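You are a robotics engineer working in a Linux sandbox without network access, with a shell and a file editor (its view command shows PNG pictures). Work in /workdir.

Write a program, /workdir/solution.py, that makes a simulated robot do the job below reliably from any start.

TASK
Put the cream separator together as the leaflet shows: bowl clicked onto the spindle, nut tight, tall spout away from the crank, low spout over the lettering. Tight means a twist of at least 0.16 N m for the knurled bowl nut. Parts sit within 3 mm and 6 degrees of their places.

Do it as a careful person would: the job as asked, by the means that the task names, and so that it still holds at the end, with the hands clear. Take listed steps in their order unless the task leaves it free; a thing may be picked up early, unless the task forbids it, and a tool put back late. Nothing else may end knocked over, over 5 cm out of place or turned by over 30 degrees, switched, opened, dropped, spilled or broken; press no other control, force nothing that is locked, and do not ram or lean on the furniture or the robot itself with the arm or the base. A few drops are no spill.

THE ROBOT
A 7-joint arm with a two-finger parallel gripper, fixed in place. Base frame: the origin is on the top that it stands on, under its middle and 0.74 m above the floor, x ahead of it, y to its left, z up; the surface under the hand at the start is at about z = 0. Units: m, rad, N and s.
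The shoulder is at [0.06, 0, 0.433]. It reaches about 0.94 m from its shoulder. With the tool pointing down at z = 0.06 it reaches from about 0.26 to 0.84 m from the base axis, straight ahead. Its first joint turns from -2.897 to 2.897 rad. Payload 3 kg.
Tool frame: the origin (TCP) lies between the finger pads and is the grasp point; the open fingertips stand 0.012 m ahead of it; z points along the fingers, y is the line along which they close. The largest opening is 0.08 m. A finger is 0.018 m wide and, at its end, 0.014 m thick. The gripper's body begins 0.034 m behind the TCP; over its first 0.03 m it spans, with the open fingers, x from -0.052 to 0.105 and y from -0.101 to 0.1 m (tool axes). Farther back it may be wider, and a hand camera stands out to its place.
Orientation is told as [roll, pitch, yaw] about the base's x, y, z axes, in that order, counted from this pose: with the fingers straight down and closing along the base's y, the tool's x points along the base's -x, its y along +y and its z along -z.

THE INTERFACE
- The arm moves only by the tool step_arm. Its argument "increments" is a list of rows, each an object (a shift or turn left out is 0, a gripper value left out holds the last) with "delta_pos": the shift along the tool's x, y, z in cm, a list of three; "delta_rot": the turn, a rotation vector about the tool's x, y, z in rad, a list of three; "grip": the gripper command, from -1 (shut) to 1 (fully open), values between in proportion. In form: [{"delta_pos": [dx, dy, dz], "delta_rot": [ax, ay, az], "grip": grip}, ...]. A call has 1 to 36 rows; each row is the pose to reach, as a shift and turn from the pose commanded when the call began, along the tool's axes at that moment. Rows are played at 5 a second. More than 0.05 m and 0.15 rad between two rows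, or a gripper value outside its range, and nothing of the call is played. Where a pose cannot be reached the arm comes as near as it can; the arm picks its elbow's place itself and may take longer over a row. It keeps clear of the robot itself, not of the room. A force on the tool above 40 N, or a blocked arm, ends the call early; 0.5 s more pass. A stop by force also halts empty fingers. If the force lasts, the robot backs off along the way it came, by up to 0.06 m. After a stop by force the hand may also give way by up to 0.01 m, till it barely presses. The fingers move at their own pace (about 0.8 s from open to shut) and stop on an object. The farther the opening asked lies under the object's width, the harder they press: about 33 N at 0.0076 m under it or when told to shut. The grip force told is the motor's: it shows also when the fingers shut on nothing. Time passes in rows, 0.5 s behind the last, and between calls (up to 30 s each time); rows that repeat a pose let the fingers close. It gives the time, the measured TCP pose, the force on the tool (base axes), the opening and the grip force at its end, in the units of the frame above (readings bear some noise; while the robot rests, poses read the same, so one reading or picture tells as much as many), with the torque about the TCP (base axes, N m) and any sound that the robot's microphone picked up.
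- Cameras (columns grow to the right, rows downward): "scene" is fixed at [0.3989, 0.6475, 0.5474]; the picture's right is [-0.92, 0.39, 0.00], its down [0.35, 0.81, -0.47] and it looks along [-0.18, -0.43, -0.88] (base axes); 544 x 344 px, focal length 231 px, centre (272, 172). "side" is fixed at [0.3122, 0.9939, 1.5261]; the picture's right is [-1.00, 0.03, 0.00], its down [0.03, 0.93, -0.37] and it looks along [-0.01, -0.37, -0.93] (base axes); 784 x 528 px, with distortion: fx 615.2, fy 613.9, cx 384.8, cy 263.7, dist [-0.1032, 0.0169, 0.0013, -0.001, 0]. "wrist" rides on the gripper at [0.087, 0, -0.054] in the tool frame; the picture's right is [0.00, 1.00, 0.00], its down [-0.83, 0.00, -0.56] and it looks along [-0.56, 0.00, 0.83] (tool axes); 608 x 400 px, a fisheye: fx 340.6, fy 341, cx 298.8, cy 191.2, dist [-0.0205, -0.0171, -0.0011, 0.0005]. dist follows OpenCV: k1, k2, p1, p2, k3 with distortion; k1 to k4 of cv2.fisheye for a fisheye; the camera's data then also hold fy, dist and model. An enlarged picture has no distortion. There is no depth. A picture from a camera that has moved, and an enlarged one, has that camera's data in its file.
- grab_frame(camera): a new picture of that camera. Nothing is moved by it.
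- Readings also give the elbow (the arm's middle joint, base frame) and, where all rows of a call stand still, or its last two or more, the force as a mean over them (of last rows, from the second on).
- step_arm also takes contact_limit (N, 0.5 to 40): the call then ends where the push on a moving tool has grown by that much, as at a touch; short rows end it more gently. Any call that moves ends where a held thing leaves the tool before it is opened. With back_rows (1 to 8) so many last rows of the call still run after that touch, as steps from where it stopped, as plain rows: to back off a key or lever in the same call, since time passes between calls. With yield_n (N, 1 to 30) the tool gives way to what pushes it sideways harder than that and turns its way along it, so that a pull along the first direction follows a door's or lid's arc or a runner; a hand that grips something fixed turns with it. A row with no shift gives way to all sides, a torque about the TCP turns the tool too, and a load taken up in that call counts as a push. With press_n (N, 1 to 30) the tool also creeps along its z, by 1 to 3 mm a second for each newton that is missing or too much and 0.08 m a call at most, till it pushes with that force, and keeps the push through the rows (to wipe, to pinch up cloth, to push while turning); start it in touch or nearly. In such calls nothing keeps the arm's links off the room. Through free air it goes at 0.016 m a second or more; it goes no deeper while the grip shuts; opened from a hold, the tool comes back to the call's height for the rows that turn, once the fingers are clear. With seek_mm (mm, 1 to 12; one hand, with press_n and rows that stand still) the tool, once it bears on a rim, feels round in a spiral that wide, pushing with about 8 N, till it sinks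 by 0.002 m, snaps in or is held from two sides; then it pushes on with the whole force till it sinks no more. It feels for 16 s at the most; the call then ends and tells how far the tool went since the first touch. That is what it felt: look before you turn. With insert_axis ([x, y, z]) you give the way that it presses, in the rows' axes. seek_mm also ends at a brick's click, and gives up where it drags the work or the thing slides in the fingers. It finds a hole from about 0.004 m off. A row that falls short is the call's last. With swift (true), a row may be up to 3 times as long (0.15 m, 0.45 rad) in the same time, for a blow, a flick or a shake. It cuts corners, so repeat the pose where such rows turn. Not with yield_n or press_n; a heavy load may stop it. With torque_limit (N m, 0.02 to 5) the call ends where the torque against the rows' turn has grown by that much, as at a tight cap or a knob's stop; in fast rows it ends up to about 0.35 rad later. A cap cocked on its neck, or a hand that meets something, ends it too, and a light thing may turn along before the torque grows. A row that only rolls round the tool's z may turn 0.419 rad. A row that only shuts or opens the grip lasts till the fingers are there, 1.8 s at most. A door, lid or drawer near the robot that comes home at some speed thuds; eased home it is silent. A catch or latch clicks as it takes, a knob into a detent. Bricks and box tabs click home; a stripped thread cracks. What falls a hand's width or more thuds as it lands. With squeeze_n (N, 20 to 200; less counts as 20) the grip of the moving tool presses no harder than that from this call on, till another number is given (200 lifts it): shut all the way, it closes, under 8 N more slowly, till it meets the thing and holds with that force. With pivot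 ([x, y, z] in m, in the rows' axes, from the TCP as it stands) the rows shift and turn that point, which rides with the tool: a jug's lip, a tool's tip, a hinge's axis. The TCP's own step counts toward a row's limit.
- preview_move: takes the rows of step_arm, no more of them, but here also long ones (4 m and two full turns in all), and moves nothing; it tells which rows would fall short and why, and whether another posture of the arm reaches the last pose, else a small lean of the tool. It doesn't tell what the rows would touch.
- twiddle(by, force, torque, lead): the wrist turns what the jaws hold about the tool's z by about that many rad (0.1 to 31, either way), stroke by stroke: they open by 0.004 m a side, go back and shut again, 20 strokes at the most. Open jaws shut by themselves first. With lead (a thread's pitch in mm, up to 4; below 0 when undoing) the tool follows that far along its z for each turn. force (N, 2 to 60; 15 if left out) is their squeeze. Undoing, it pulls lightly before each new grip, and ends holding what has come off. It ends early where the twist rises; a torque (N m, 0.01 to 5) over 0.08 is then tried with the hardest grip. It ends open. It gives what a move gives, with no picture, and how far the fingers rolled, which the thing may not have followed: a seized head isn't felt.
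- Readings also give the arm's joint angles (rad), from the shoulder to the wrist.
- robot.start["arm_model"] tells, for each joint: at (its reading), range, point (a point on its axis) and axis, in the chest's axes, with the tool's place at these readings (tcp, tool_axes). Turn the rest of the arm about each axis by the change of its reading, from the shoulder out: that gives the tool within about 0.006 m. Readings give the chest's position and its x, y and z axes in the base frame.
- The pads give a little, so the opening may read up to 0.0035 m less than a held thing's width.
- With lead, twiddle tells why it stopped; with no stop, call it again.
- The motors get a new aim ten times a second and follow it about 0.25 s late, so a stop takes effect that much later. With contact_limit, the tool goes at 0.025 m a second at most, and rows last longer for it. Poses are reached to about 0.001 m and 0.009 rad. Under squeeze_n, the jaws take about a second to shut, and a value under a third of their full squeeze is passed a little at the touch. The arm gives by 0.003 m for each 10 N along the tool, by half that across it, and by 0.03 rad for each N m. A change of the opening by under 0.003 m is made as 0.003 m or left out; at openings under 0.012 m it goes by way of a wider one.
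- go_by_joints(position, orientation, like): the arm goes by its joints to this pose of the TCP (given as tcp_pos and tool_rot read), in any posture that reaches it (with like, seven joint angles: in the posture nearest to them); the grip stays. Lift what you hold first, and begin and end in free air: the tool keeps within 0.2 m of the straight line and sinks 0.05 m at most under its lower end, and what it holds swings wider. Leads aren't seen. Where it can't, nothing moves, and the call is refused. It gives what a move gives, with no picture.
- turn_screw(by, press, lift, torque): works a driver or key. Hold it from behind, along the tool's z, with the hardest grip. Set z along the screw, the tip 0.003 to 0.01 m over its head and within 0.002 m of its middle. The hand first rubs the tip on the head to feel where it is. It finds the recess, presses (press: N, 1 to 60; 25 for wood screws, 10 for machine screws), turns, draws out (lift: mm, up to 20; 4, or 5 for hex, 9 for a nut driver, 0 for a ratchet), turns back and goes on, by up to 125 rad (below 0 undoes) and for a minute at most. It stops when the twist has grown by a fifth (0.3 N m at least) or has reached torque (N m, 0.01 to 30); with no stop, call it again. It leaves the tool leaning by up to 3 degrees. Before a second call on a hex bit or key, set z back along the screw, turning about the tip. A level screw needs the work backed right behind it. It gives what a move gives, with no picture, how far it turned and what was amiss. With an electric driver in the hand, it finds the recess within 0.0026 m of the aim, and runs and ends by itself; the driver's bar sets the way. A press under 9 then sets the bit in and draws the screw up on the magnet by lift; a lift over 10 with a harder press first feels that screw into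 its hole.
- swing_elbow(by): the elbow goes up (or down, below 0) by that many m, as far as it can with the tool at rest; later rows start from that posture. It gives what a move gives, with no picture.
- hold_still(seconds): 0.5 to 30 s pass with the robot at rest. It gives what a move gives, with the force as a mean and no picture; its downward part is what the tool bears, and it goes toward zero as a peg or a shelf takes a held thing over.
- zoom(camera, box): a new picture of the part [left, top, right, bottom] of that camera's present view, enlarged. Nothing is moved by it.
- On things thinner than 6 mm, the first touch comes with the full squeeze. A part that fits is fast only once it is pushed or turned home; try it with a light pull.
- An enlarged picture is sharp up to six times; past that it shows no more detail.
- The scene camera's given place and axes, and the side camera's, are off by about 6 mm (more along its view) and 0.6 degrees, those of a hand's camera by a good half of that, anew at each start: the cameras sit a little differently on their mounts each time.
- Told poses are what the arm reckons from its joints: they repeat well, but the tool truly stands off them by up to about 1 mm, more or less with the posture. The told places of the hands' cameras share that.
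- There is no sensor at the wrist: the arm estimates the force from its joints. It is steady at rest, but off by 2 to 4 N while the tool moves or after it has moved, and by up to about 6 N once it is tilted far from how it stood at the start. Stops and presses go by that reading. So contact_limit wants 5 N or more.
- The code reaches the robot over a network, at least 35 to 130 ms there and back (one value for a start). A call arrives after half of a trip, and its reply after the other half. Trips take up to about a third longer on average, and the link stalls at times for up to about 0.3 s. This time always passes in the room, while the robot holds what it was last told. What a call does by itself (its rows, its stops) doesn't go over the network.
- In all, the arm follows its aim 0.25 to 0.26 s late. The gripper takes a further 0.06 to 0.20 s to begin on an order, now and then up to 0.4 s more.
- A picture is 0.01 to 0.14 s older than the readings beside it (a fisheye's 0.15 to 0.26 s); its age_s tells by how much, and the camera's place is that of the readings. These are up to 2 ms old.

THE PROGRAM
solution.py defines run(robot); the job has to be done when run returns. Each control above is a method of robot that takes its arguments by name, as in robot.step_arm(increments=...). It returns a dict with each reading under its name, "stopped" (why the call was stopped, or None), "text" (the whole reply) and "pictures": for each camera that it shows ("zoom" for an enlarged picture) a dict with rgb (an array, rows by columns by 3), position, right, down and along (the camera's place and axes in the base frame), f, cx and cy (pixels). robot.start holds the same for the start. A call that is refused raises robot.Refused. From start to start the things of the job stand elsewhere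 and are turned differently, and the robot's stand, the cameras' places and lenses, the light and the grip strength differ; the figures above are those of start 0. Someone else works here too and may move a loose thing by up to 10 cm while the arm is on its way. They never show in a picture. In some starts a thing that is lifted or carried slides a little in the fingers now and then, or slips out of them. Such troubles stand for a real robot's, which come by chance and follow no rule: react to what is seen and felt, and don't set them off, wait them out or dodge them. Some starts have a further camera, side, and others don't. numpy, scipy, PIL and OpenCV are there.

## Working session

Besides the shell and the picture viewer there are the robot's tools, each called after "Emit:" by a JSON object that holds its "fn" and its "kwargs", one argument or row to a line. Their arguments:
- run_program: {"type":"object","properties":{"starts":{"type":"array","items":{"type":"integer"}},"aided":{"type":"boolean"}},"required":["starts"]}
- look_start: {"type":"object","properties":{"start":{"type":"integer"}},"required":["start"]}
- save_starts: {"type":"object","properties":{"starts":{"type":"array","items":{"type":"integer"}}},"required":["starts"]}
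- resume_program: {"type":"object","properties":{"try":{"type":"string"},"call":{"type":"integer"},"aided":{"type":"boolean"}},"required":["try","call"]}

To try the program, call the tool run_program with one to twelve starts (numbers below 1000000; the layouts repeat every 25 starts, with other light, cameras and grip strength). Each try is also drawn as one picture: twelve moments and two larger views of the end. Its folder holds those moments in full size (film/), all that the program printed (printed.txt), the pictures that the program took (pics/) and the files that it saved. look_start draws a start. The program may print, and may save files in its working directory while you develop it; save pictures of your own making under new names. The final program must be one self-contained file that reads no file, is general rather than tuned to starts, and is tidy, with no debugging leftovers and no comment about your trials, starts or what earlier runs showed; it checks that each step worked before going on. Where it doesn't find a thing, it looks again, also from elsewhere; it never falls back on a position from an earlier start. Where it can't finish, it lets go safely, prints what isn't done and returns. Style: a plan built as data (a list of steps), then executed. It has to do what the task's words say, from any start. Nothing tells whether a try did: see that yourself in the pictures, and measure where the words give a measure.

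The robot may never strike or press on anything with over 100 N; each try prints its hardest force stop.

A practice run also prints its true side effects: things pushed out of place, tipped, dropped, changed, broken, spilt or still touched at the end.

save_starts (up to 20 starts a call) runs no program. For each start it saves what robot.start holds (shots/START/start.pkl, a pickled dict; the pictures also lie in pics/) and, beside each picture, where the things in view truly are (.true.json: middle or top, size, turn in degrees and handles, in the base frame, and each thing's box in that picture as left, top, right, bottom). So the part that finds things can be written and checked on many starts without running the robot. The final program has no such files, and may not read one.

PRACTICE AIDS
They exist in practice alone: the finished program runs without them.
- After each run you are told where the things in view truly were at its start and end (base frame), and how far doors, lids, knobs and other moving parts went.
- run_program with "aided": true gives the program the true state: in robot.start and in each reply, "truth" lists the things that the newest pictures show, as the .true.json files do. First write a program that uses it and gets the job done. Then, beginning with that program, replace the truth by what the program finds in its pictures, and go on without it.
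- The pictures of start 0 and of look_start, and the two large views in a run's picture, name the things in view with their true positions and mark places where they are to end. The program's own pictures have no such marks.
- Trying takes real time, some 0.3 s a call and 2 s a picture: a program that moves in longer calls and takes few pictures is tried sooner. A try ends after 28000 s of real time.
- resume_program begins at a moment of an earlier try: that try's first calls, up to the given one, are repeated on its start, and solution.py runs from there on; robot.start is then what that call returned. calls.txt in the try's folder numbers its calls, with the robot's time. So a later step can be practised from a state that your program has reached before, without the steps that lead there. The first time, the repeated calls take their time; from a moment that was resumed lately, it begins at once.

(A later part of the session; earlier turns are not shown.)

```bash
cd /workdir && cat src/a_geom.py src/b_shapes.py src/c_cam.py
```

```text
import itertools
import math
from dataclasses import dataclass
from functools import cached_property, lru_cache

import cv2
import numpy as np
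from scipy.optimize import least_squares
from scipy.spatial.transform import Rotation

MM = 1e-3
UP = np.array([0.0, 0.0, 1.0])
TOOL_DOWN = np.diag([-1.0, 1.0, -1.0])


class Trouble(Exception):
    """A step did not work out; the text says what was seen or felt."""


# ---------------------------------------------------------------- geometry

def norm(v):
    return np.linalg.norm(v, axis=-1)


def unit(v):
    v = np.asarray(v, float)
    return v / (norm(v)[..., None] + 1e-12)


def turn(vector):
    return cv2.Rodrigues(np.asarray(vector, float))[0]


def turn_of(matrix):
    return Rotation.from_matrix(matrix).as_rotvec()


def heading(angle):
    return np.array([math.cos(angle), math.sin(angle), 0.0])


def bearing(v):
    return math.atan2(v[1], v[0])


def wrap(angle):
    return (angle + math.pi) % math.tau - math.pi


def angle_between(a, b):
    return math.acos(np.clip(unit(a) @ unit(b), -1, 1))


def swing(a, b):
    """The shortest turn that takes direction a to direction b."""
    axis = np.cross(a, b)
    return turn(unit(axis if norm(axis) > 1e-9 else [1, 0, 0]) * angle_between(a, b))


def thinned(items, most):
    return items if len(items) <= most else items[np.linspace(0, len(items) - 1, most).astype(int)]


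def circle(count):
    return np.arange(count) * math.tau / count


class Pose:
    """A rigid placement: called on points it maps them, and `@` chains two."""

    def __init__(self, p=(0, 0, 0), R=np.eye(3)):
        self.p, self.R = np.array(p, float), np.array(R, float)

    def __call__(self, points):
        return np.asarray(points, float) @ self.R.T + self.p

    def __matmul__(self, other):
        return Pose(self(other.p), self.R @ other.R)

    @property
    def inverse(self):
        return Pose(-self.R.T @ self.p, self.R.T)

    @property
    def axis(self):
        return self.R[:, 2]

    @property
    def yaw(self):
        return bearing(self.R[:, 0])

    @property
    def tilt(self):
        return angle_between(self.axis, UP)

    def shifted(self, by):
        return Pose(self.p + by, self.R)

    def turned(self, vector, about):
        R = turn(vector)
        return Pose(about + R @ (self.p - about), R @ self.R)


def upright(p, yaw=0.0):
    return Pose(p, turn(UP * yaw))


def apart(a, b):
    """How far two poses differ, a turn counted as the way it takes a point 0.1 m off."""
    return norm(a.p - b.p) + 0.1 * norm(turn_of(a.R @ b.R.T))


# ---------------------------------------------------------------- solids

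class Lathe:
    """A turned solid, from a closed (radius, height) profile in mm that runs
    outward along the underside and back along the top. A third entry marks a
    corner that is too faint to look for."""

    def __init__(self, profile, pose=Pose()):
        self.faint = [len(corner) > 2 or corner[0] == 0 for corner in profile]
        self.corners = np.array([corner[:2] for corner in profile]) * MM
        self.sides = [(a, b) for a, b in zip(self.corners, np.roll(self.corners, -1, 0)) if a[0] + b[0] > 0]
        self.pose = pose

    @staticmethod
    def ring(radius, height, count):
        angles = (np.arange(count) + 0.5) * math.tau / count
        spokes = np.c_[np.cos(angles), np.sin(angles), np.zeros(count)]
        return radius * spokes + height * UP, np.cross(UP, spokes)

    def edges(self, eye):
        """Points and tangents on the creases, and on the outline as seen from eye."""
        eye = self.pose.inverse(eye)
        lines = [self.ring(r, z, int(330 * math.sqrt(r))) for (r, z), faint in zip(self.corners, self.faint) if not faint]
        for a, b in self.sides:
            dr, dz = b - a
            graze = (dz * a[0] + dr * (eye[2] - a[1])) / (dz * norm(eye[:2]) + 1e-9) if dz > 2 * MM else 1
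            if abs(graze) < 0.97:
                count = max(2, int(norm(b - a) / (3 * MM)))
                along = a + np.outer((np.arange(count) + 0.5) / count, b - a)
                for side in (-1, 1):
                    plane = np.array([heading(bearing(eye) + side * math.acos(graze)), UP])
                    lines.append((along @ plane, np.tile(unit(b - a) @ plane, (count, 1))))
        if not lines:
            return np.zeros((0, 3)), np.zeros((0, 3))
        points, tangents = map(np.concatenate, zip(*lines))
        return self.pose(points), tangents @ self.pose.R.T

    def surface(self, spacing):
        rings = [self.ring(r, z, 1 + int(math.tau * r / spacing))[0]
                 for a, b in self.sides for r, z in np.linspace(a, b, 1 + int(norm(b - a) / spacing), endpoint=False)]
        return self.pose(np.concatenate(rings))

    def hides(self, points, eye):
        back = self.pose.inverse
        p = back(points)
        d = unit(back(eye) - p)
        (r0, z0), (r1, z1) = (np.array(ends).T[:, :, None] for ends in zip(*self.sides))
        flat = abs(z1 - z0) < 1e-5
        t = (z0 - p[:, 2]) / (d[:, 2] + 1e-12)
        r = np.hypot(p[:, 0] + t * d[:, 0], p[:, 1] + t * d[:, 1])
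        hit = flat & (t > MM / 2) & ((r - r0) * (r - r1) < 0)
        slope = (r1 - r0) / np.where(flat, 1, z1 - z0)
        wall = r0 + slope * (p[:, 2] - z0)
        a = (d[:, :2] ** 2).sum(1) - (slope * d[:, 2]) ** 2 + 1e-12
        b = (p[:, :2] * d[:, :2]).sum(1) - wall * slope * d[:, 2]
        root = b * b - a * ((p[:, :2] ** 2).sum(1) - wall ** 2)
        for side in (-1, 1):
            t = (side * np.sqrt(np.maximum(root, 0)) - b) / a
            z = p[:, 2] + t * d[:, 2]
            hit |= ~flat & (root > 1e-12) & (t > MM / 2) & ((z - z0) * (z - z1) < 0)
        return hit.any(0)

    def distance(self, points):
        """How far the points are from the solid; below zero inside it."""
        p = self.pose.inverse(points)
        q = np.stack([norm(p[..., :2]), p[..., 2]], -1)
        gap, inside = np.inf, False
        for a, b in self.sides:
            along = np.clip((q - a) @ (b - a) / ((b - a) @ (b - a)), 0, 1)
            gap = np.minimum(gap, norm(q - a - along[..., None] * (b - a)))
            if a[1] != b[1]:
                wall = a[0] + (q[..., 1] - a[1]) * (b[0] - a[0]) / (b[1] - a[1])
                inside ^= ((a[1] > q[..., 1]) != (b[1] > q[..., 1])) & (q[..., 0] < wall)
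        return np.where(inside, -gap, gap)


class Block:
    """A box, from its x, y and z ranges in mm."""

    def __init__(self, x, y, z, pose=Pose()):
        low, high = np.sort([x, y, z], axis=1).T * MM
        self.half = (high - low) / 2
        self.pose = pose @ Pose((low + high) / 2)

    def lattice(self, spacing):
        axes = [np.linspace(-h, h, 2 + int(2 * h / spacing)) for h in self.half]
        points = np.stack(np.meshgrid(*axes), -1).reshape(-1, 3)
        return points, abs(points) > self.half - 1e-9

    def edges(self, eye):
        points, outer = self.lattice(max(3 * MM, self.half.max() / 20))
        on_edge = outer.sum(1) == 2
        return self.pose(points[on_edge]), ~outer[on_edge] @ self.pose.R.T

    def surface(self, spacing):
        points, outer = self.lattice(spacing)
        return self.pose(points[outer.any(1)])

    def hides(self, points, eye):
        back = self.pose.inverse
        p = back(points)
        d = unit(back(eye) - p) + 1e-12
        t = np.sort([(0.1 * MM - self.half - p) / d, (self.half - 0.1 * MM - p) / d], axis=0)
        return t[1].min(1) > np.maximum(t[0].max(1), 0)

    def distance(self, points):
        q = abs(self.pose.inverse(points)) - self.half
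        return norm(np.maximum(q, 0)) + np.minimum(q.max(-1), 0)


class Drilled(Block):
    """A box with a hole down its middle."""

    def distance(self, points):
        return np.maximum(super().distance(points), 6 * MM - norm(self.pose.inverse(points)[..., :2]))


class Shape:
    """A rigid thing made of solids, with its origin under the middle of its foot. `colours`
    maps heights (mm) to the colour below them; `rests` are the tilts (degrees) it can lie at."""

    def __init__(self, *solids, colours=None, rests=(0,)):
        self.solids, self.colours, self.rests = solids, colours or {}, np.radians(rests)
        self.round = len(solids) == 1 and isinstance(solids[0], Lathe)

    @cached_property
    def cloud(self):
        points = np.concatenate([solid.surface(5 * MM if self.radius < 0.12 else 9 * MM) for solid in self.solids])
        return points[self.distance(points) < MM / 2]

    @cached_property
    def sketch(self):
        """Fewer points than the cloud, but with all corners."""
        return np.concatenate([solid.surface(12 * MM) for solid in self.solids])

    @cached_property
    def bounds(self):
        return self.sketch.min(0), self.sketch.max(0)

    @cached_property
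    def middle(self):
        return UP * sum(self.bounds) / 2

    @cached_property
    def radius(self):
        return norm(self.sketch - self.middle).max()

    def hides(self, points, eye):
        return np.any([solid.hides(points, eye) for solid in self.solids], axis=0)

    def distance(self, points):
        return np.min([solid.distance(points) for solid in self.solids], axis=0)

    def edges(self, eye, most):
        points, tangents = map(np.concatenate, zip(*(solid.edges(eye) for solid in self.solids)))
        points, tangents = thinned(points, most), thinned(tangents, most)
        seen = ~self.hides(points, eye)
        return points[seen], tangents[seen]

    def patches(self, eye):
        """For each colour, points of the surface that face the eye."""
        points = thinned(self.cloud, 300)
        points = points[(self.distance(points + 2 * MM * unit(eye - points)) > MM) & ~self.hides(points, eye)]
        zone = np.searchsorted(list(self.colours), points[:, 2] / MM)
        return [(points[zone == k], colour) for k, colour in enumerate(self.colours.values())]


@dataclass(eq=False)
class Thing:
    """A shape at a place; score is the share of its edges that the pictures showed."""
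    shape: Shape
    pose: Pose
    score: float = 0.0

    @property
    def middle(self):
        return self.pose(self.shape.middle)

    @cached_property
    def cloud(self):
        return self.pose(self.shape.cloud)

    @property
    def sketch(self):
        return self.pose(self.shape.sketch)

    def distance(self, points):
        return self.shape.distance(self.pose.inverse(points))

    def hides(self, points, eye):
        back = self.pose.inverse
        return self.shape.hides(back(points), back(eye))

    def at(self, pose):
        return Thing(self.shape, pose, self.score)

    def shifted(self, by):
        return self.at(self.pose.shifted(by))


def along_x(x, z, droop=0.0):
    """Lays a solid's axis along x, from the point (x, 0, z) in mm."""
    return Pose(np.array([x, 0, z]) * MM, turn([0, math.pi / 2 + droop, 0]))


def rod(radius, length, pose):
    return Lathe([(0, 0), (radius, 0, FAINT), (radius, length), (0, length)], pose)


def cone(radius, shoulder, height, colour):
    return Shape(Lathe([(radius - 2, 0, FAINT), (radius, 0), (radius, 1.8), (13, shoulder), (13, height),
                        (8.3, height), (8.3, shoulder - 1, FAINT)]), colours={26: colour}, rests=(0, 125, 180))


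FAINT = "faint"

# Colours as (log red/green, log blue/green).
STEEL, BRASS, COPPER, RED = (0.0, -0.04), (0.22, -0.8), (0.55, -0.5), (0.8, 0.0)
CREAM, YELLOW, BROWN, WOOD = (0.05, -0.12), (0.14, -0.57), (0.16, -0.1), (0.3, -0.4)

BOWL = Shape(Lathe([(0, 24), (5.3, 24, FAINT), (5.3, 1, FAINT), (6.4, 0), (38, 0), (38, 14), (34.4, 14), (34.4, 6, FAINT),
                    (7.9, 6), (7.9, 109.6, FAINT), (5.8, 113.4), (5.8, 123, FAINT), (5, 126), (0, 126)]),
             colours={127: STEEL}, rests=(0, 103))
DISTRIBUTOR = cone(27, 13.7, 24, COPPER)
DISC = cone(29, 16.3, 24, STEEL)
TOP_DISC = cone(29, 16.3, 25, BRASS)
HOOD = Shape(Lathe([(31, 0), (34, 0), (34, 78.5), (16, 97.6), (16, 107.8), (8.2, 107.8), (8.2, 95, FAINT), (31, 77, FAINT)]),
             colours={108: STEEL}, rests=(0, 90))
NUT = Shape(Lathe([(6, 0), (15.8, 0), (15.8, 15), (6, 15)]), colours={16: BRASS}, rests=(0, 90))
TALL_SPOUT = Shape(Lathe([(41, 0), (45, 0), (45, 5, FAINT), (49.9, 5), (49.9, 87), (45.9, 87), (45.9, 70, FAINT), (32.9, 70),
                          (32.9, 67), (41, 67, FAINT)]), rod(7, 59, along_x(49, 76, 0.14)), colours={88: STEEL})
LOW_SPOUT = Shape(Lathe([(20.9, 0, FAINT), (45, 0), (45, 5, FAINT), (49.9, 5), (49.9, 41), (45.9, 41), (45.9, 10, FAINT), (20.9, 10)]),
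                  rod(7, 59, along_x(49, 19.4, 0.14)), colours={42: YELLOW})
CHAMBER = Shape(Lathe([(4, 0, FAINT), (45, 0), (45, 7, FAINT), (49.9, 7), (49.9, 10), (29, 10, FAINT), (29, 39.2), (25.5, 39.2),
                       (25.5, 10, FAINT), (4, 10)]), colours={40: STEEL})
FLOAT = Shape(Lathe([(0, 0), (16, 0, FAINT), (22, 3), (22, 8), (6, 11), (6, 25), (0, 25)]), colours={26: COPPER}, rests=(0, 133))
TANK = Shape(Lathe([(4.9, 0, FAINT), (24.5, 0, FAINT), (24.5, 9, FAINT), (33, 9, FAINT), (60, 27.8), (64.5, 64.2), (65, 68),
                    (62, 68), (57.3, 30, FAINT), (33, 12, FAINT), (11, 12, FAINT), (11, 26), (4.9, 26)]), colours={69: CREAM})
STOPPER = Shape(Lathe([(0, 0), (4.5, 0), (4.9, 60.5, FAINT), (7.5, 60.5), (11, 64.3, FAINT), (11, 76.3, FAINT),
                       (7, 80), (0, 80)]), colours={60: BRASS, 81: BROWN}, rests=(86, 0))
HOUSING = Shape(Lathe([(0, 12), (47, 12, FAINT), (35, 26, FAINT), (35, 72, FAINT), (51, 86.5), (51, 125), (46, 125), (46, 92, FAINT),
                       (13, 92, FAINT), (13, 96.3), (5, 96.3, FAINT), (5, 118.5, FAINT), (3.3, 120), (0, 120)]),
                Block((-70, 70), (-65, 65), (0, 11)),
                Lathe([(0, 0), (27, 0, FAINT), (27, 34), (18, 42, FAINT), (0, 42)], along_x(30, 62)),
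                Block((73, 80), (-7, 7), (20, 68)),
                rod(9, 48, along_x(80, 25)), colours={126: RED})
MAT = Shape(Block((-440, 440), (-200, 130), (-10, 0)))
LEANING = Pose(R=turn([math.radians(57.7), 0, 0]))
LEAFLET = Shape(Block((-210, 210), (0, 297), (-5, 0), LEANING),
                *(Block((x, x), (7, 266), (0.5, 0.5), LEANING) for x in (-202.5, -122, -40.5, 40.5, 122, 202.5)),
                *(Block((-202, 202), (y, y), (0.5, 0.5), LEANING) for y in (6.7, 93, 180, 266)))
PEDESTAL = Shape(Block((-200, 150), (-220, 220), (55, 105)), 
                 Lathe([(0, 0), (100, 0), (100, 300), (0, 300)], Pose([0.05, 0, 0.1])))
HOLDER = Shape(Drilled((-20, 20), (-20, 20), (0, 20)), Lathe([(5.2, 1, FAINT), (6, 1, FAINT), (6, 20, FAINT), (5.2, 20)]),
               colours={21: WOOD})


@lru_cache(maxsize=64)
def hand(gap):
    """The gripper in tool axes: two pads, two shanks, body, cameras and wrist."""
    g = gap / MM / 2
    return Shape(*(Block((-9, 9), (s * g, s * (g + 14.5)), (-6, 12)) for s in (-1, 1)),
                 *(Block((-10.5, 10.5), (s * (g + 8), s * (g + 21)), (-15, -6)) for s in (-1, 1)),
                 *(Block((-10.5, 10.5), (s * (g + 11), s * (g + 26)), (-34, -15)) for s in (-1, 1)),
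                 Block((-22, 22), (-101, 101), (-60, -34)), Block((-29, 29), (-101, 101), (-110, -60)),
                 Block((-52, -29), (-17, 17), (-82, -44)),
                 Block((-14, 14), (-14, 14), (-14, 14), Pose([0.094, 0, -0.065], turn([0, -0.6, 0]))),
                 Block((29, 85), (-6, 6), (-96, -68)), Block((-44, 44), (-88, 103), (-148, -110)),
                 Block((-45, 45), (-45, 45), (-265, -148)))


# ---------------------------------------------------------------- pictures

class Lens:
    """Pinhole or fisheye projection from camera axes to pixels."""

    def __init__(self, picture):
        self.focal = np.array([picture["f"], picture.get("fy", picture["f"])])
        self.centre = np.array([picture["cx"], picture["cy"]])
        self.size = np.array(picture["rgb"].shape[1::-1])
        self.fisheye = picture["dist"] if picture.get("model") == "fisheye" else None

    def pixels(self, q):
        if self.fisheye is None:
            return q[..., :2] / np.maximum(q[..., 2:], 1e-4) * self.focal + self.centre
        t = np.minimum(np.arctan2(norm(q[..., :2]), q[..., 2]), 1.4)[..., None]
        bent = t * (1 + sum(k * t ** (2 * i + 2) for i, k in enumerate(self.fisheye)))
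        return unit(q[..., :2]) * bent * self.focal + self.centre


def told_camera(picture):
    u, _, vt = np.linalg.svd(np.array([picture[k] for k in ("right", "down", "along")]).T)
    return Pose(picture["position"], u @ vt)


class View:
    """A picture of the hand's camera, with its edges sorted by direction."""
    DIRECTIONS = 12

    def __init__(self, picture, correction, gripper):
        self.lens, self.told, self.gripper = Lens(picture), told_camera(picture), gripper
        self.camera = self.told @ correction
        rgb = picture["rgb"].astype(np.float32)
        log = cv2.GaussianBlur(np.log(rgb + 20), (0, 0), 1.0)
        self.tint = log[..., [0, 2]] - log[..., [1]]
        root = np.sqrt(rgb + 15) / 5.5
        grey = root.mean(2, keepdims=True)
        smooth = cv2.GaussianBlur(grey, (0, 0), 1.0)[..., None] + cv2.GaussianBlur(root - grey, (0, 0), 1.5)
        self.gradient = [cv2.Sobel(smooth, -1, dx, 1 - dx) / 8 for dx in (1, 0)]

    @cached_property
    def edge_distance(self):
        """Per direction, each pixel's distance to the nearest edge that runs that way."""
        gx, gy = self.gradient
        xx, yy, xy = (gx * gx).mean(2), (gy * gy).mean(2), (gx * gy).mean(2)
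        size = np.sqrt(xx + yy)
        xx, yy, xy = (cv2.GaussianBlur(a, (0, 0), 1.0) for a in (xx, yy, xy))
        normal = np.arctan2(2 * xy, xx - yy) / 2
        floor = max(0.005, 2.6 * np.percentile(size, 25))
        dx, dy = (np.int16(np.minimum(size / floor, 300) * 100 * f(normal)) for f in (np.cos, np.sin))
        edges = cv2.Canny(dx, dy, 100, 180, L2gradient=True) > 0
        maps = []
        for k in range(self.DIRECTIONS):
            off = abs(wrap(2 * (normal - k * math.pi / self.DIRECTIONS))) / 2
            maps.append(cv2.distanceTransform(np.uint8(~(edges & (off < 0.27))), cv2.DIST_L2, 3))
        return np.pad(np.minimum(maps, 200)[:, 1:-1, 1:-1], ((0, 0), (1, 1), (1, 1)), constant_values=200)

    def pixels(self, points):
        return self.lens.pixels(self.camera.inverse(points))

    def scale(self, point):
        """Metres to a pixel at that point."""
        return max(self.camera.inverse(point)[2], 0.02) / self.lens.focal[0]

    def within(self, uv, border=3):
        return ((uv > border) & (uv < self.lens.size - border)).all(-1)

    def shows(self, points, others=()):
        seen = self.within(self.pixels(points)) & ~self.gripper.hides(points, self.camera.p)
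        middle = points.mean(0) if len(points) else self.camera.p
        spread = norm(points - middle).max(initial=0)
        ray = unit(self.camera.p - middle)
        for other in others:
            if norm(np.cross(other.middle - middle, ray)) < other.shape.radius + spread:
                seen &= ~other.hides(points, self.camera.p)
        return seen

    def outline(self, thing, others=(), most=2000):
        """The thing's edge points that this picture should show, with their tangents."""
        points, tangents = thing.shape.edges(thing.pose.inverse(self.camera.p), most)
        points, tangents = thing.pose(points), tangents @ thing.pose.R.T
        seen = self.shows(points, others)
        return points[seen], tangents[seen]

    def normals(self, points, tangents):
        run = unit(self.pixels(points + 1e-4 * tangents) - self.pixels(points))
        return np.stack([-run[..., 1], run[..., 0]], -1)

    def lookup(self, image, points, *lead):
        uv = np.clip(self.pixels(points) + 0.5, 0, self.lens.size - 1).astype(int)
        return image[(*lead, uv[..., 1], uv[..., 0])]

    def agreement(self, points, normals, tolerance):
        """From 0 to 1: how near each point is to an edge of the right direction."""
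        direction = np.rint(np.arctan2(normals[..., 1], normals[..., 0]) * self.DIRECTIONS / math.pi).astype(int)
        miss = self.lookup(self.edge_distance, points, direction % self.DIRECTIONS)
        width = max(1.3, tolerance / self.scale(points.reshape(-1, 3)[0]))
        return np.exp(-0.5 * (miss / width) ** 2)

    def colour_miss(self, points, colour):
        return norm(np.median(self.lookup(self.tint, points), -2) - colour)

    def nearest_edges(self, uv, normals, reach):
        """Along each normal: the offset of the best edge within reach (pixels), and its weight."""
        steps = np.arange(-reach, reach + 0.01, 0.5)
        grid = np.float32(uv[:, None] + steps[:, None] * normals[:, None])
        gx, gy = (cv2.remap(g, grid[..., 0], grid[..., 1], cv2.INTER_CUBIC) for g in self.gradient)
        nx, ny = normals.T[:, :, None, None]
        across, along = norm(gx * nx + gy * ny), norm(gy * nx - gx * ny)
        left, mid, right = across[:, :-2], across[:, 1:-1], across[:, 2:]
        clear = np.maximum(mid - 1.5 * along[:, 1:-1], 0) * (mid > left) * (mid >= right)
        weight = clear / (clear + 0.03) * np.exp(-1.4 * (steps[1:-1] / reach) ** 2)
        offset = steps[1:-1] + 0.25 * (left - right) / np.minimum(left - 2 * mid + right, -1e-9)
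        best = np.arange(len(uv)), weight.argmax(1)
        return np.clip(offset[best], -reach, reach), weight[best]
```

```bash
cd /workdir && cat src/d_find.py src/e_kin.py src/f_arm.py src/g_scene.py
```

```text
# ---------------------------------------------------------------- finding things

def spread(shift=0.0, lift=0.0, tilt=0.0, yaw=0.0):
    """How far a pose may be off: x, y, z in m, then turns about them in rad."""
    return np.diag([shift, shift, lift, tilt, tilt, yaw])


def nudged(thing, change):
    return Thing(thing.shape, thing.pose.turned(change[3:], thing.middle).shifted(change[:3]))


def rate(thing, views, others=(), tolerance=0.35 * MM):
    """The share of the thing's visible edges that the pictures show."""
    marks = [np.zeros(12)]
    for view in views:
        points, tangents = view.outline(thing, others)
        if len(points):
            marks.append(view.agreement(points, view.normals(points, tangents), tolerance))
    return np.concatenate(marks).mean()


def anneal(thing, views, doubt, others=(), rounds=5, count=400):
    """A random search for the pose whose edges best meet those of the pictures."""
    random = np.random.default_rng(0)
    lever = np.r_[np.ones(3), np.full(3, thing.shape.radius * 0.6)]
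    scatter = doubt
    for _ in range(rounds):
        changes = random.normal(size=(count, 6)) @ scatter
        changes[0] = 0
        turns = Rotation.from_rotvec(changes[:, 3:]).as_matrix()
        tolerance = max(0.4 * MM, 0.35 * (changes.std(0) * lever).max())
        marks = np.zeros(count)
        for view in views:
            points, tangents = view.outline(thing, others, 220)
            if len(points):
                moved = (points - thing.middle) @ turns.transpose(0, 2, 1) + thing.middle + changes[:, None, :3]
                marks += view.agreement(moved, view.normals(points, tangents), tolerance).sum(1)
        best = changes[np.argsort(-marks)[:count // 25]]
        thing = nudged(thing, best[:4].mean(0))
        values, vectors = np.linalg.eigh(0.75 * np.cov(best.T) + 0.15 * scatter.T @ scatter)
        scatter = (vectors * np.sqrt(np.maximum(values, 0))).T
    return thing


def edge_matches(thing, view, reach, others=()):
    """Edge points of the thing, with the pixel, normal and weight of the edge seen near each."""
    points, tangents = view.outline(thing, others)
    if not len(points):
        return points, np.zeros((0, 2)), np.zeros((0, 2)), np.zeros(0)
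    uv, normals = view.pixels(points), view.normals(points, tangents)
    offset, weight = view.nearest_edges(uv, normals, max(2.0, reach / view.scale(thing.middle)))
    return points, uv + normals * offset[:, None], normals, weight


def polish(thing, views, doubt, others=(), reaches=(1.5, 1.0, 0.7, 0.4)):
    """Fits the pose to the edges nearby by robust least squares."""
    for reach in np.array(reaches) * MM:
        rows, misses, weights = [np.zeros((1, 6))], [[0.0]], [[0.0]]
        for view in views:
            points, seen, normals, weight = edge_matches(thing, view, reach, others)
            scale, uv = view.scale(thing.middle), view.pixels(points)
            slope = np.stack([((view.pixels(points + 1e-5 * e) - uv) * normals).sum(1) for e in np.eye(3)], 1) * scale / 1e-5
            rows.append(np.c_[slope, np.cross(points - thing.middle, slope)] @ doubt.T)
            misses.append(((seen - uv) * normals).sum(1) * scale)
            weights.append(weight ** 2)
        J, miss, weight = map(np.concatenate, (rows, misses, weights))
        change = np.zeros(6)
        for softness in (1 / 2, 1 / 3, 1 / 4, 1 / 4):
            w = weight / (1 + ((miss - J @ change) / (softness * reach)) ** 2) / (0.5 * MM) ** 2
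            change = np.linalg.solve(J.T @ (J * w[:, None]) + np.eye(6), J.T @ (w * miss))
        thing = nudged(thing, change @ doubt)
    thing.score = rate(thing, views, others)
    return thing


def fit(thing, views, doubt, others=()):
    """The better of a fit from where the thing is thought to be and a fit after a search."""
    starts = thing, anneal(thing, views, doubt, others)
    return max((polish(start, views, doubt, others) for start in starts), key=lambda t: t.score)


def colour_miss(thing, views, others=()):
    """How far the thing's colours in the pictures are from those of its material."""
    misses = []
    for view in views:
        zones = [(thing.pose(points), colour) for points, colour in thing.shape.patches(thing.pose.inverse(view.camera.p))]
        zones = [(points[view.shows(points, others)], colour) for points, colour in zones]
        misses += [max(view.colour_miss(*zone) for zone in zones if len(zone[0]) > 3)] if any(
            len(points) > 3 for points, _ in zones) else []
    return np.median(misses) if misses else 0.0


def best_spin(thing, views, others=()):
    """The thing turned about its own axis so that it fits best."""
    spun = (Thing(thing.shape, thing.pose @ upright([0, 0, 0], yaw)) for yaw in circle(60))
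    return max(spun, key=lambda t: rate(t, views, others, 2 * MM))


def like_spun(thing, model):
    """A round thing spun about its own axis to agree with the model."""
    spin = (thing.pose.inverse @ model.pose).yaw if thing.shape.round else 0
    return thing.at(thing.pose @ upright([0, 0, 0], spin))


def resting(shape, tilt, yaw):
    """The shape's pose when it rests on the origin, so tilted and turned."""
    R = turn(UP * yaw) @ turn([0, tilt, 0])
    return Pose(-R @ shape.middle * [1, 1, 0] - UP * (shape.cloud @ R[2]).min(), R)


def scan(shape, tilt, yaws, view, spots, tolerance):
    """Tries the shape, at one tilt and some yaws, on each spot that it might rest on."""
    found = []
    spots = spots[view.within(view.pixels(spots))]
    tiles = np.floor(spots[:, :2] / 0.16).astype(int) @ [1000, 1]
    rests = [resting(shape, tilt, yaw) for yaw in yaws]
    for tile in np.unique(tiles):
        here = spots[tiles == tile]
        centre = here.mean(0)
        for rest in rests:
            pose = rest.shifted(centre)
            eye = pose.inverse(view.camera.p)
            points, tangents = shape.edges(eye, 240)
            points, normals = pose(points), view.normals(pose(points), tangents @ pose.R.T)
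            shifts = here - centre
            for most, keep in ((16, len(here) // 12 + 6), (240, 30)):
                marks = view.agreement(thinned(points, most) + shifts[:, None], thinned(normals, most), tolerance).mean(1)
                order = np.argsort(-marks)[:keep]
                shifts, marks = shifts[order], marks[order]
            for patch, colour in shape.patches(eye) if marks[0] > 0.4 else []:
                if len(patch) > 3:
                    marks -= np.maximum(view.colour_miss(pose(patch) + shifts[:, None], colour) - 0.15, 0)
            found += [Thing(shape, pose.shifted(shifts[i]), marks[i]) for i in np.argsort(-marks)[:8]]
    return found


def distinct(guesses, most):
    """The best guesses that differ from each other."""
    best = []
    for thing in sorted(guesses, key=lambda t: -t.score)[:80 * most]:
        if len(best) < most and all(norm(thing.middle - b.middle) + thing.shape.radius * norm(thing.pose.axis - b.pose.axis)
                                    > 0.015 for b in best):
            best.append(thing)
    return best


# ---------------------------------------------------------------- the arm

class Kinematics:
    """The arm's joints as told at the start, for judging reach and posture."""

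    def __init__(self, start):
        model = start["arm_model"]
        chest = Pose(start["chest position"], np.array(start["chest axes"]).T)
        self.zero = np.array(model["at"])
        self.low, self.high = np.array(model["range"]).T
        self.points = chest(model["point"])
        self.axes = unit(model["axis"]) @ chest.R.T
        self.tool = tool_pose(start)

    def forward(self, joints):
        """The tool's pose, and each joint's point and axis."""
        link, points, axes = Pose(), [], []
        for point, axis, angle in zip(self.points, self.axes, joints - self.zero):
            points.append(link(point))
            axes.append(link.R @ axis)
            link = link @ Pose().turned(axis * angle, point)
        return link @ self.tool, np.array(points), np.array(axes)

    def azimuth(self, point):
        return bearing(point - self.points[0])

    def solve(self, goal, joints=None, margin=0.05):
        """Joint angles that reach the goal with the elbow up, or None."""
        if joints is None:
            azimuth = self.azimuth(goal.p - 0.15 * goal.axis)
            level = swing(goal.axis, -UP) @ goal.R @ TOOL_DOWN
            middle = (self.low[6] + self.high[6]) / 2
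            roll = middle + wrap(azimuth - bearing(level[:, 0]) - middle)
            joints = np.array([azimuth - 0.05, 0.3, 0.05, 2.0, 0.0, 0.9, roll])
        low, high = self.low + margin, self.high - margin
        low[3], high[3] = 0.65, self.high[3] - 0.008
        for _ in range(40):
            tool, points, axes = self.forward(joints)
            error = np.r_[goal.p - tool.p, 0.3 * turn_of(goal.R @ tool.R.T)]
            if norm(error) < 4e-4:
                return joints
            freedom = np.array([1, 1, 0.25, 1, 1, 1, 1.0])
            for _ in range(2):
                J = np.c_[np.cross(axes, tool.p - points), 0.3 * axes].T * freedom
                step = freedom * (J.T @ np.linalg.solve(J @ J.T + 2e-5 * np.eye(6), error))
                freedom[(joints >= high) & (step > 0) | (joints <= low) & (step < 0)] = 0
            joints = np.clip(joints + step / max(1, abs(step).max() / 0.4), low, high)
        return None


def tool_pose(reading):
    return Pose(reading["tcp_pos"], Rotation.from_euler("xyz", reading["tool_rot"]).as_matrix() @ TOOL_DOWN)


class Arm:
    """The robot's controls, in terms of poses in the base frame."""

    def __init__(self, robot):
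        self.robot, self.reading = robot, robot.start
        self.kinematics = Kinematics(robot.start)
        picture = robot.start["pictures"]["wrist"]
        self.lens = Lens(picture)
        self.mount = self.pose.inverse @ told_camera(picture)
        self.correction = Pose()             # from the camera's told place to its true one
        self.aim = self.pose                 # the pose last commanded, from which rows count
        self.closed_on = 0.0
        self.heard = ""

    @property
    def pose(self):
        return tool_pose(self.reading)

    @property
    def gap(self):
        return self.reading["finger_gap"]

    @property
    def joints(self):
        return np.array(self.reading["joint angles"])

    def do(self, control, aim=None, **arguments):
        """Calls a control that is to end at the aim; gives the reason if it was stopped."""
        self.reading = getattr(self.robot, control)(**arguments)
        self.heard += "".join(line for line in self.reading["text"].splitlines() if line.startswith("heard"))
        if aim is None or self.reading["stopped"] or apart(aim, self.pose) > 0.004:
            self.aim = self.pose
        else:
            self.aim = aim.shifted((self.pose.p - aim.p) / 2)
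        return self.reading["stopped"]

    def glide(self, *goals, pace=0.04, **options):
        """Moves the tool along straight lines through the goals, by at most `pace` a row."""
        path, last = [], self.aim
        for goal in goals:
            shift, vector = goal.p - last.p, turn_of(goal.R @ last.R.T)
            count = 1 + int(max(norm(shift) / pace, norm(vector) / 0.14))
            path += [last.turned(vector * k / count, last.p).shifted(shift * k / count) for k in range(1, count + 1)]
            last = goal
        while path:
            steps = [self.aim.inverse @ pose for pose in path[:18]]
            rows = [{"delta_pos": (100 * step.p).tolist(), "delta_rot": turn_of(step.R).tolist()} for step in steps]
            aim, path = path[len(rows) - 1], path[len(rows):]
            if self.do("step_arm", aim, increments=rows, **options) or apart(aim, self.pose) > 0.008:
                return self.reading["stopped"] or "it fell short"
        return None

    def travel(self, goal, joints=None):
        """Goes through free air to the goal, in an elbow-up posture."""
        joints = self.kinematics.solve(goal, joints)
        if joints is None:
            raise Trouble("a pose is out of the arm's reach")
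        orientation = Rotation.from_matrix(goal.R @ TOOL_DOWN).as_euler("xyz")
        try:
            self.do("go_by_joints", goal, position=goal.p.tolist(), orientation=orientation.tolist(), like=joints.tolist())
        except self.robot.Refused:
            self.glide(goal)

    def set_gap(self, gap):
        return self.do("step_arm", self.aim, increments=[{"grip": float(np.clip(gap / 0.04 - 1, -1, 1))}])

    def close(self):
        self.set_gap(0)
        self.closed_on = self.gap

    def aimed(self, point, distance, yaw, tilt=0.0, off=0.5):
        """The tool pose whose camera has the point at that distance, `off` rad from the fingers' direction."""
        R = turn(UP * yaw) @ turn([0, tilt, 0]) @ TOOL_DOWN
        return Pose(point - R @ (distance * np.array([-math.sin(off), 0, math.cos(off)]) + self.mount.p), R)

    def look(self, points=None, border=0.0):
        """A view from the hand: all of it, or enlarged round the points."""
        if points is None:
            picture = self.robot.grab_frame(camera="wrist")["pictures"]["wrist"]
        else:
            q = (self.pose @ self.mount @ self.correction).inverse(np.reshape(points, (-1, 3)))
            uv = self.lens.pixels(q)
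            half = max(50, np.ptp(uv, axis=0).max() / 2 + border / norm(q).mean() * self.lens.focal[0])
            middle = np.clip((uv.min(0) + uv.max(0)) / 2, 50, self.lens.size - 50)
            box = np.clip([middle - half, middle + half], 0, self.lens.size).astype(int)
            picture = self.robot.zoom(camera="wrist", box=box.ravel().tolist())["pictures"]["zoom"]
        return View(picture, self.correction, Thing(Shape(*hand(self.gap).solids[:6]), self.pose))


# ---------------------------------------------------------------- the scene

def grid(centre, half_x, half_y, step):
    xs, ys = (np.arange(-half, half + step / 2, step) for half in (half_x, half_y))
    return centre(np.stack(np.meshgrid(xs, ys, [0.0]), -1).reshape(-1, 3))


def housing_in(view):
    """The best fit of the housing among the red places of the view."""
    spots = grid(Pose(UP * 0.01), 0.8, 0.8, 0.006)
    cups = spots + 0.1 * UP
    red = view.within(view.pixels(cups)) & (norm(view.lookup(view.tint, cups) - RED) < 0.4)
    guesses = distinct(scan(HOUSING, 0, circle(24), view, spots[red], 0.004), 4)
    return max((fit(guess, [view], spread(0.004, 0.006, 0.015, 0.1)) for guess in guesses), key=lambda t: t.score, default=None)


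def calibrate(housing, views):
    """The camera's offset on its mount, and the housing's pose, on which all views agree."""
    matches = []
    for view in views:
        alone = fit(housing, [view], spread(0.006, 0.005, 0.015, 0.03))
        points, *seen = edge_matches(alone, view, 0.5 * MM)
        matches.append((view, alone.pose.inverse(points), *seen))
    doubt = np.r_[[0.004] * 3, [0.007] * 3, 0.02, 0.02, 0.001, 0.1]

    def unpack(x):
        x = x * doubt
        return Pose(x[:3], turn(x[3:6])), upright([*(housing.pose.p[:2] + x[6:8]), 0.01 + x[8]], housing.pose.yaw + x[9])

    def misses(x):
        correction, pose = unpack(x)
        return np.concatenate([x] + [
            ((view.lens.pixels((view.told @ correction).inverse(pose(points))) - uv) * normals).sum(1)
            * weight * view.scale(housing.middle) / (2 * MM) for view, points, uv, normals, weight in matches])

    correction, pose = unpack(least_squares(misses, np.zeros(10)).x)
    return correction, Thing(HOUSING, pose)


def overlap(a, b):
    """Whether two things would take up the same room."""
    return norm(a.middle - b.middle) < a.shape.radius + b.shape.radius and (
        min(a.distance(b.cloud).min(), b.distance(a.cloud).min()) < -6 * MM or norm(a.middle - b.middle) < 0.015)


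def borrowed(thing, view, known):
    """The share of the thing's edges that the view shows in front of known things, whose own they may be."""
    points = view.outline(thing, most=100)[0]
    behind = 2 * points - view.camera.p
    hidden = [other.hides(behind, view.camera.p) for other in known if other.shape is not HOLDER]
    return np.any(hidden, 0).mean() if len(points) else 1.0


class Scene:
    """What is known of the things on the table."""

    def __init__(self, housing):
        self.mat = Thing(MAT, housing.pose)
        self.fixtures = [Thing(PEDESTAL, Pose())]
        self.stack = [housing]
        self.loose = []
        self.mirages = []                    # finds that a closer look did not bear out

    def things(self, *without):
        return [thing for thing in self.fixtures + self.stack + self.loose if thing not in without]

    def spots(self, centre, half_x, half_y, step=0.003):
        """Places round the centre where something could rest, on the mat or the table."""
        spots = grid(Pose([*centre[:2], self.mat.pose.p[2]], self.mat.pose.R), half_x, half_y, step)
        spots[self.mat.distance(spots) > MM, 2] -= 0.01
        return spots

    def grounded(self, thing, view):
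        """The thing stood straight if nothing could tilt it, and slid along the line of sight till it rests."""
        ray = thing.middle - view.camera.p
        over_mat = self.mat.distance(thing.sketch * [1, 1, 0] + 0.005 * UP) < 0
        if thing.pose.tilt < 0.2 and over_mat.all() == over_mat.any():
            thing = thing.at(thing.pose.turned(turn_of(swing(thing.pose.axis, UP)), thing.middle))
        for _ in range(2):
            thing = thing.shifted(-ray / ray[2] * np.clip(self.height(thing.cloud), -0.01, 0.01))
        return thing

    def search(self, shape, count, views, spots):
        """Up to `count` things of this shape on the spots, apart from those known."""
        known, fits, found = self.stack + self.loose, [], []
        for thing in known:
            if thing.shape is not HOLDER:
                spots = spots[norm((spots - thing.middle)[:, :2]) > 0.02]
        for tilt in shape.rests:
            yaws = circle(30) if tilt % math.pi else circle(24)[:6] if shape is HOLDER else [0]
            seen_in = {guess: view for view in views for guess in scan(shape, tilt, yaws, view, spots, 2 * MM)}
            for guess in distinct(seen_in, count + 3):
                view = [seen_in[guess]]
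                thing = fit(guess, view, spread(0.003, 0.003, 0.12, 0.2), known)
                if not shape.round and thing.score > 0.4:
                    thing = fit(best_spin(thing, view, known), view, spread(0.002, 0.002, 0.05, 0.08), known)
                thing.score -= (max(0, colour_miss(thing, view, known) - 0.2) + (0.15 if thing.pose.tilt > 2 else 0)
                                + 0.6 * max(0, borrowed(thing, *view, known) - 0.3))
                if any(other.shape is shape and norm(other.middle - thing.middle) < 0.02 for other in self.mirages):
                    thing.score -= 0.15
                fits.append(self.grounded(thing, *view))
            found = []
            for thing in sorted(fits, key=lambda t: -t.score):
                if len(found) < count and thing.score > 0.4 and not any(overlap(thing, other) for other in known + found):
                    found.append(thing)
            if len(found) == count and found[-1].score > 0.6:
                break
        return found

    def take_stock(self, wanted, views, spots):
        """Forgets the loose things that are gone from their places, and looks for those that are missing."""
        for thing in list(self.loose):
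            near = [view for view in views if view.shows(thinned(thing.cloud, 60), self.things(thing)).mean() > 0.8]
            if near and max(fit(thing, [view], spread(0.003, 0.002, 0.04, 0.04)).score for view in near) < 0.36:
                self.loose.remove(thing)
        for shape in (TANK, CHAMBER, LOW_SPOUT, TALL_SPOUT, DISC, TOP_DISC, DISTRIBUTOR, FLOAT, HOLDER, HOOD, BOWL, NUT, STOPPER):
            count = wanted.count(shape) - len(self.loose_like(shape))
            if count > 0:
                self.loose += self.search(shape, count, views, spots)

    def update(self, old, new):
        self.loose[self.loose.index(old)] = new
        return new

    def loose_like(self, shape):
        return [thing for thing in self.loose if thing.shape is shape]

    def height(self, points):
        """How far the lowest of the points is above the mat or the table."""
        return min(self.mat.distance(points).min(), points[:, 2].min() - self.mat.pose.p[2] + 0.01)


def room(thing, others, rises=(0,), ample=0.025):
    """The least distance between the thing, raised by each of the rises, and the others."""
    low, high = thing.sketch.min(0) - ample, thing.sketch.max(0) + ample
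    clouds = [other.cloud for other in others if norm((other.middle - thing.middle)[:2]) < thing.shape.radius + other.shape.radius + ample]
    points = np.concatenate(clouds + [np.zeros((0, 3))])
    points = points[((points > low) & (points < high + UP * max(rises))).all(1)]
    points = thing.pose.inverse(np.concatenate([points[points[:, 2] > low[2] + rise] - UP * rise for rise in rises]))
    low, high = thing.shape.bounds
    return thing.shape.distance(points[((points > low - ample) & (points < high + ample)).all(1)]).min(initial=ample)
```

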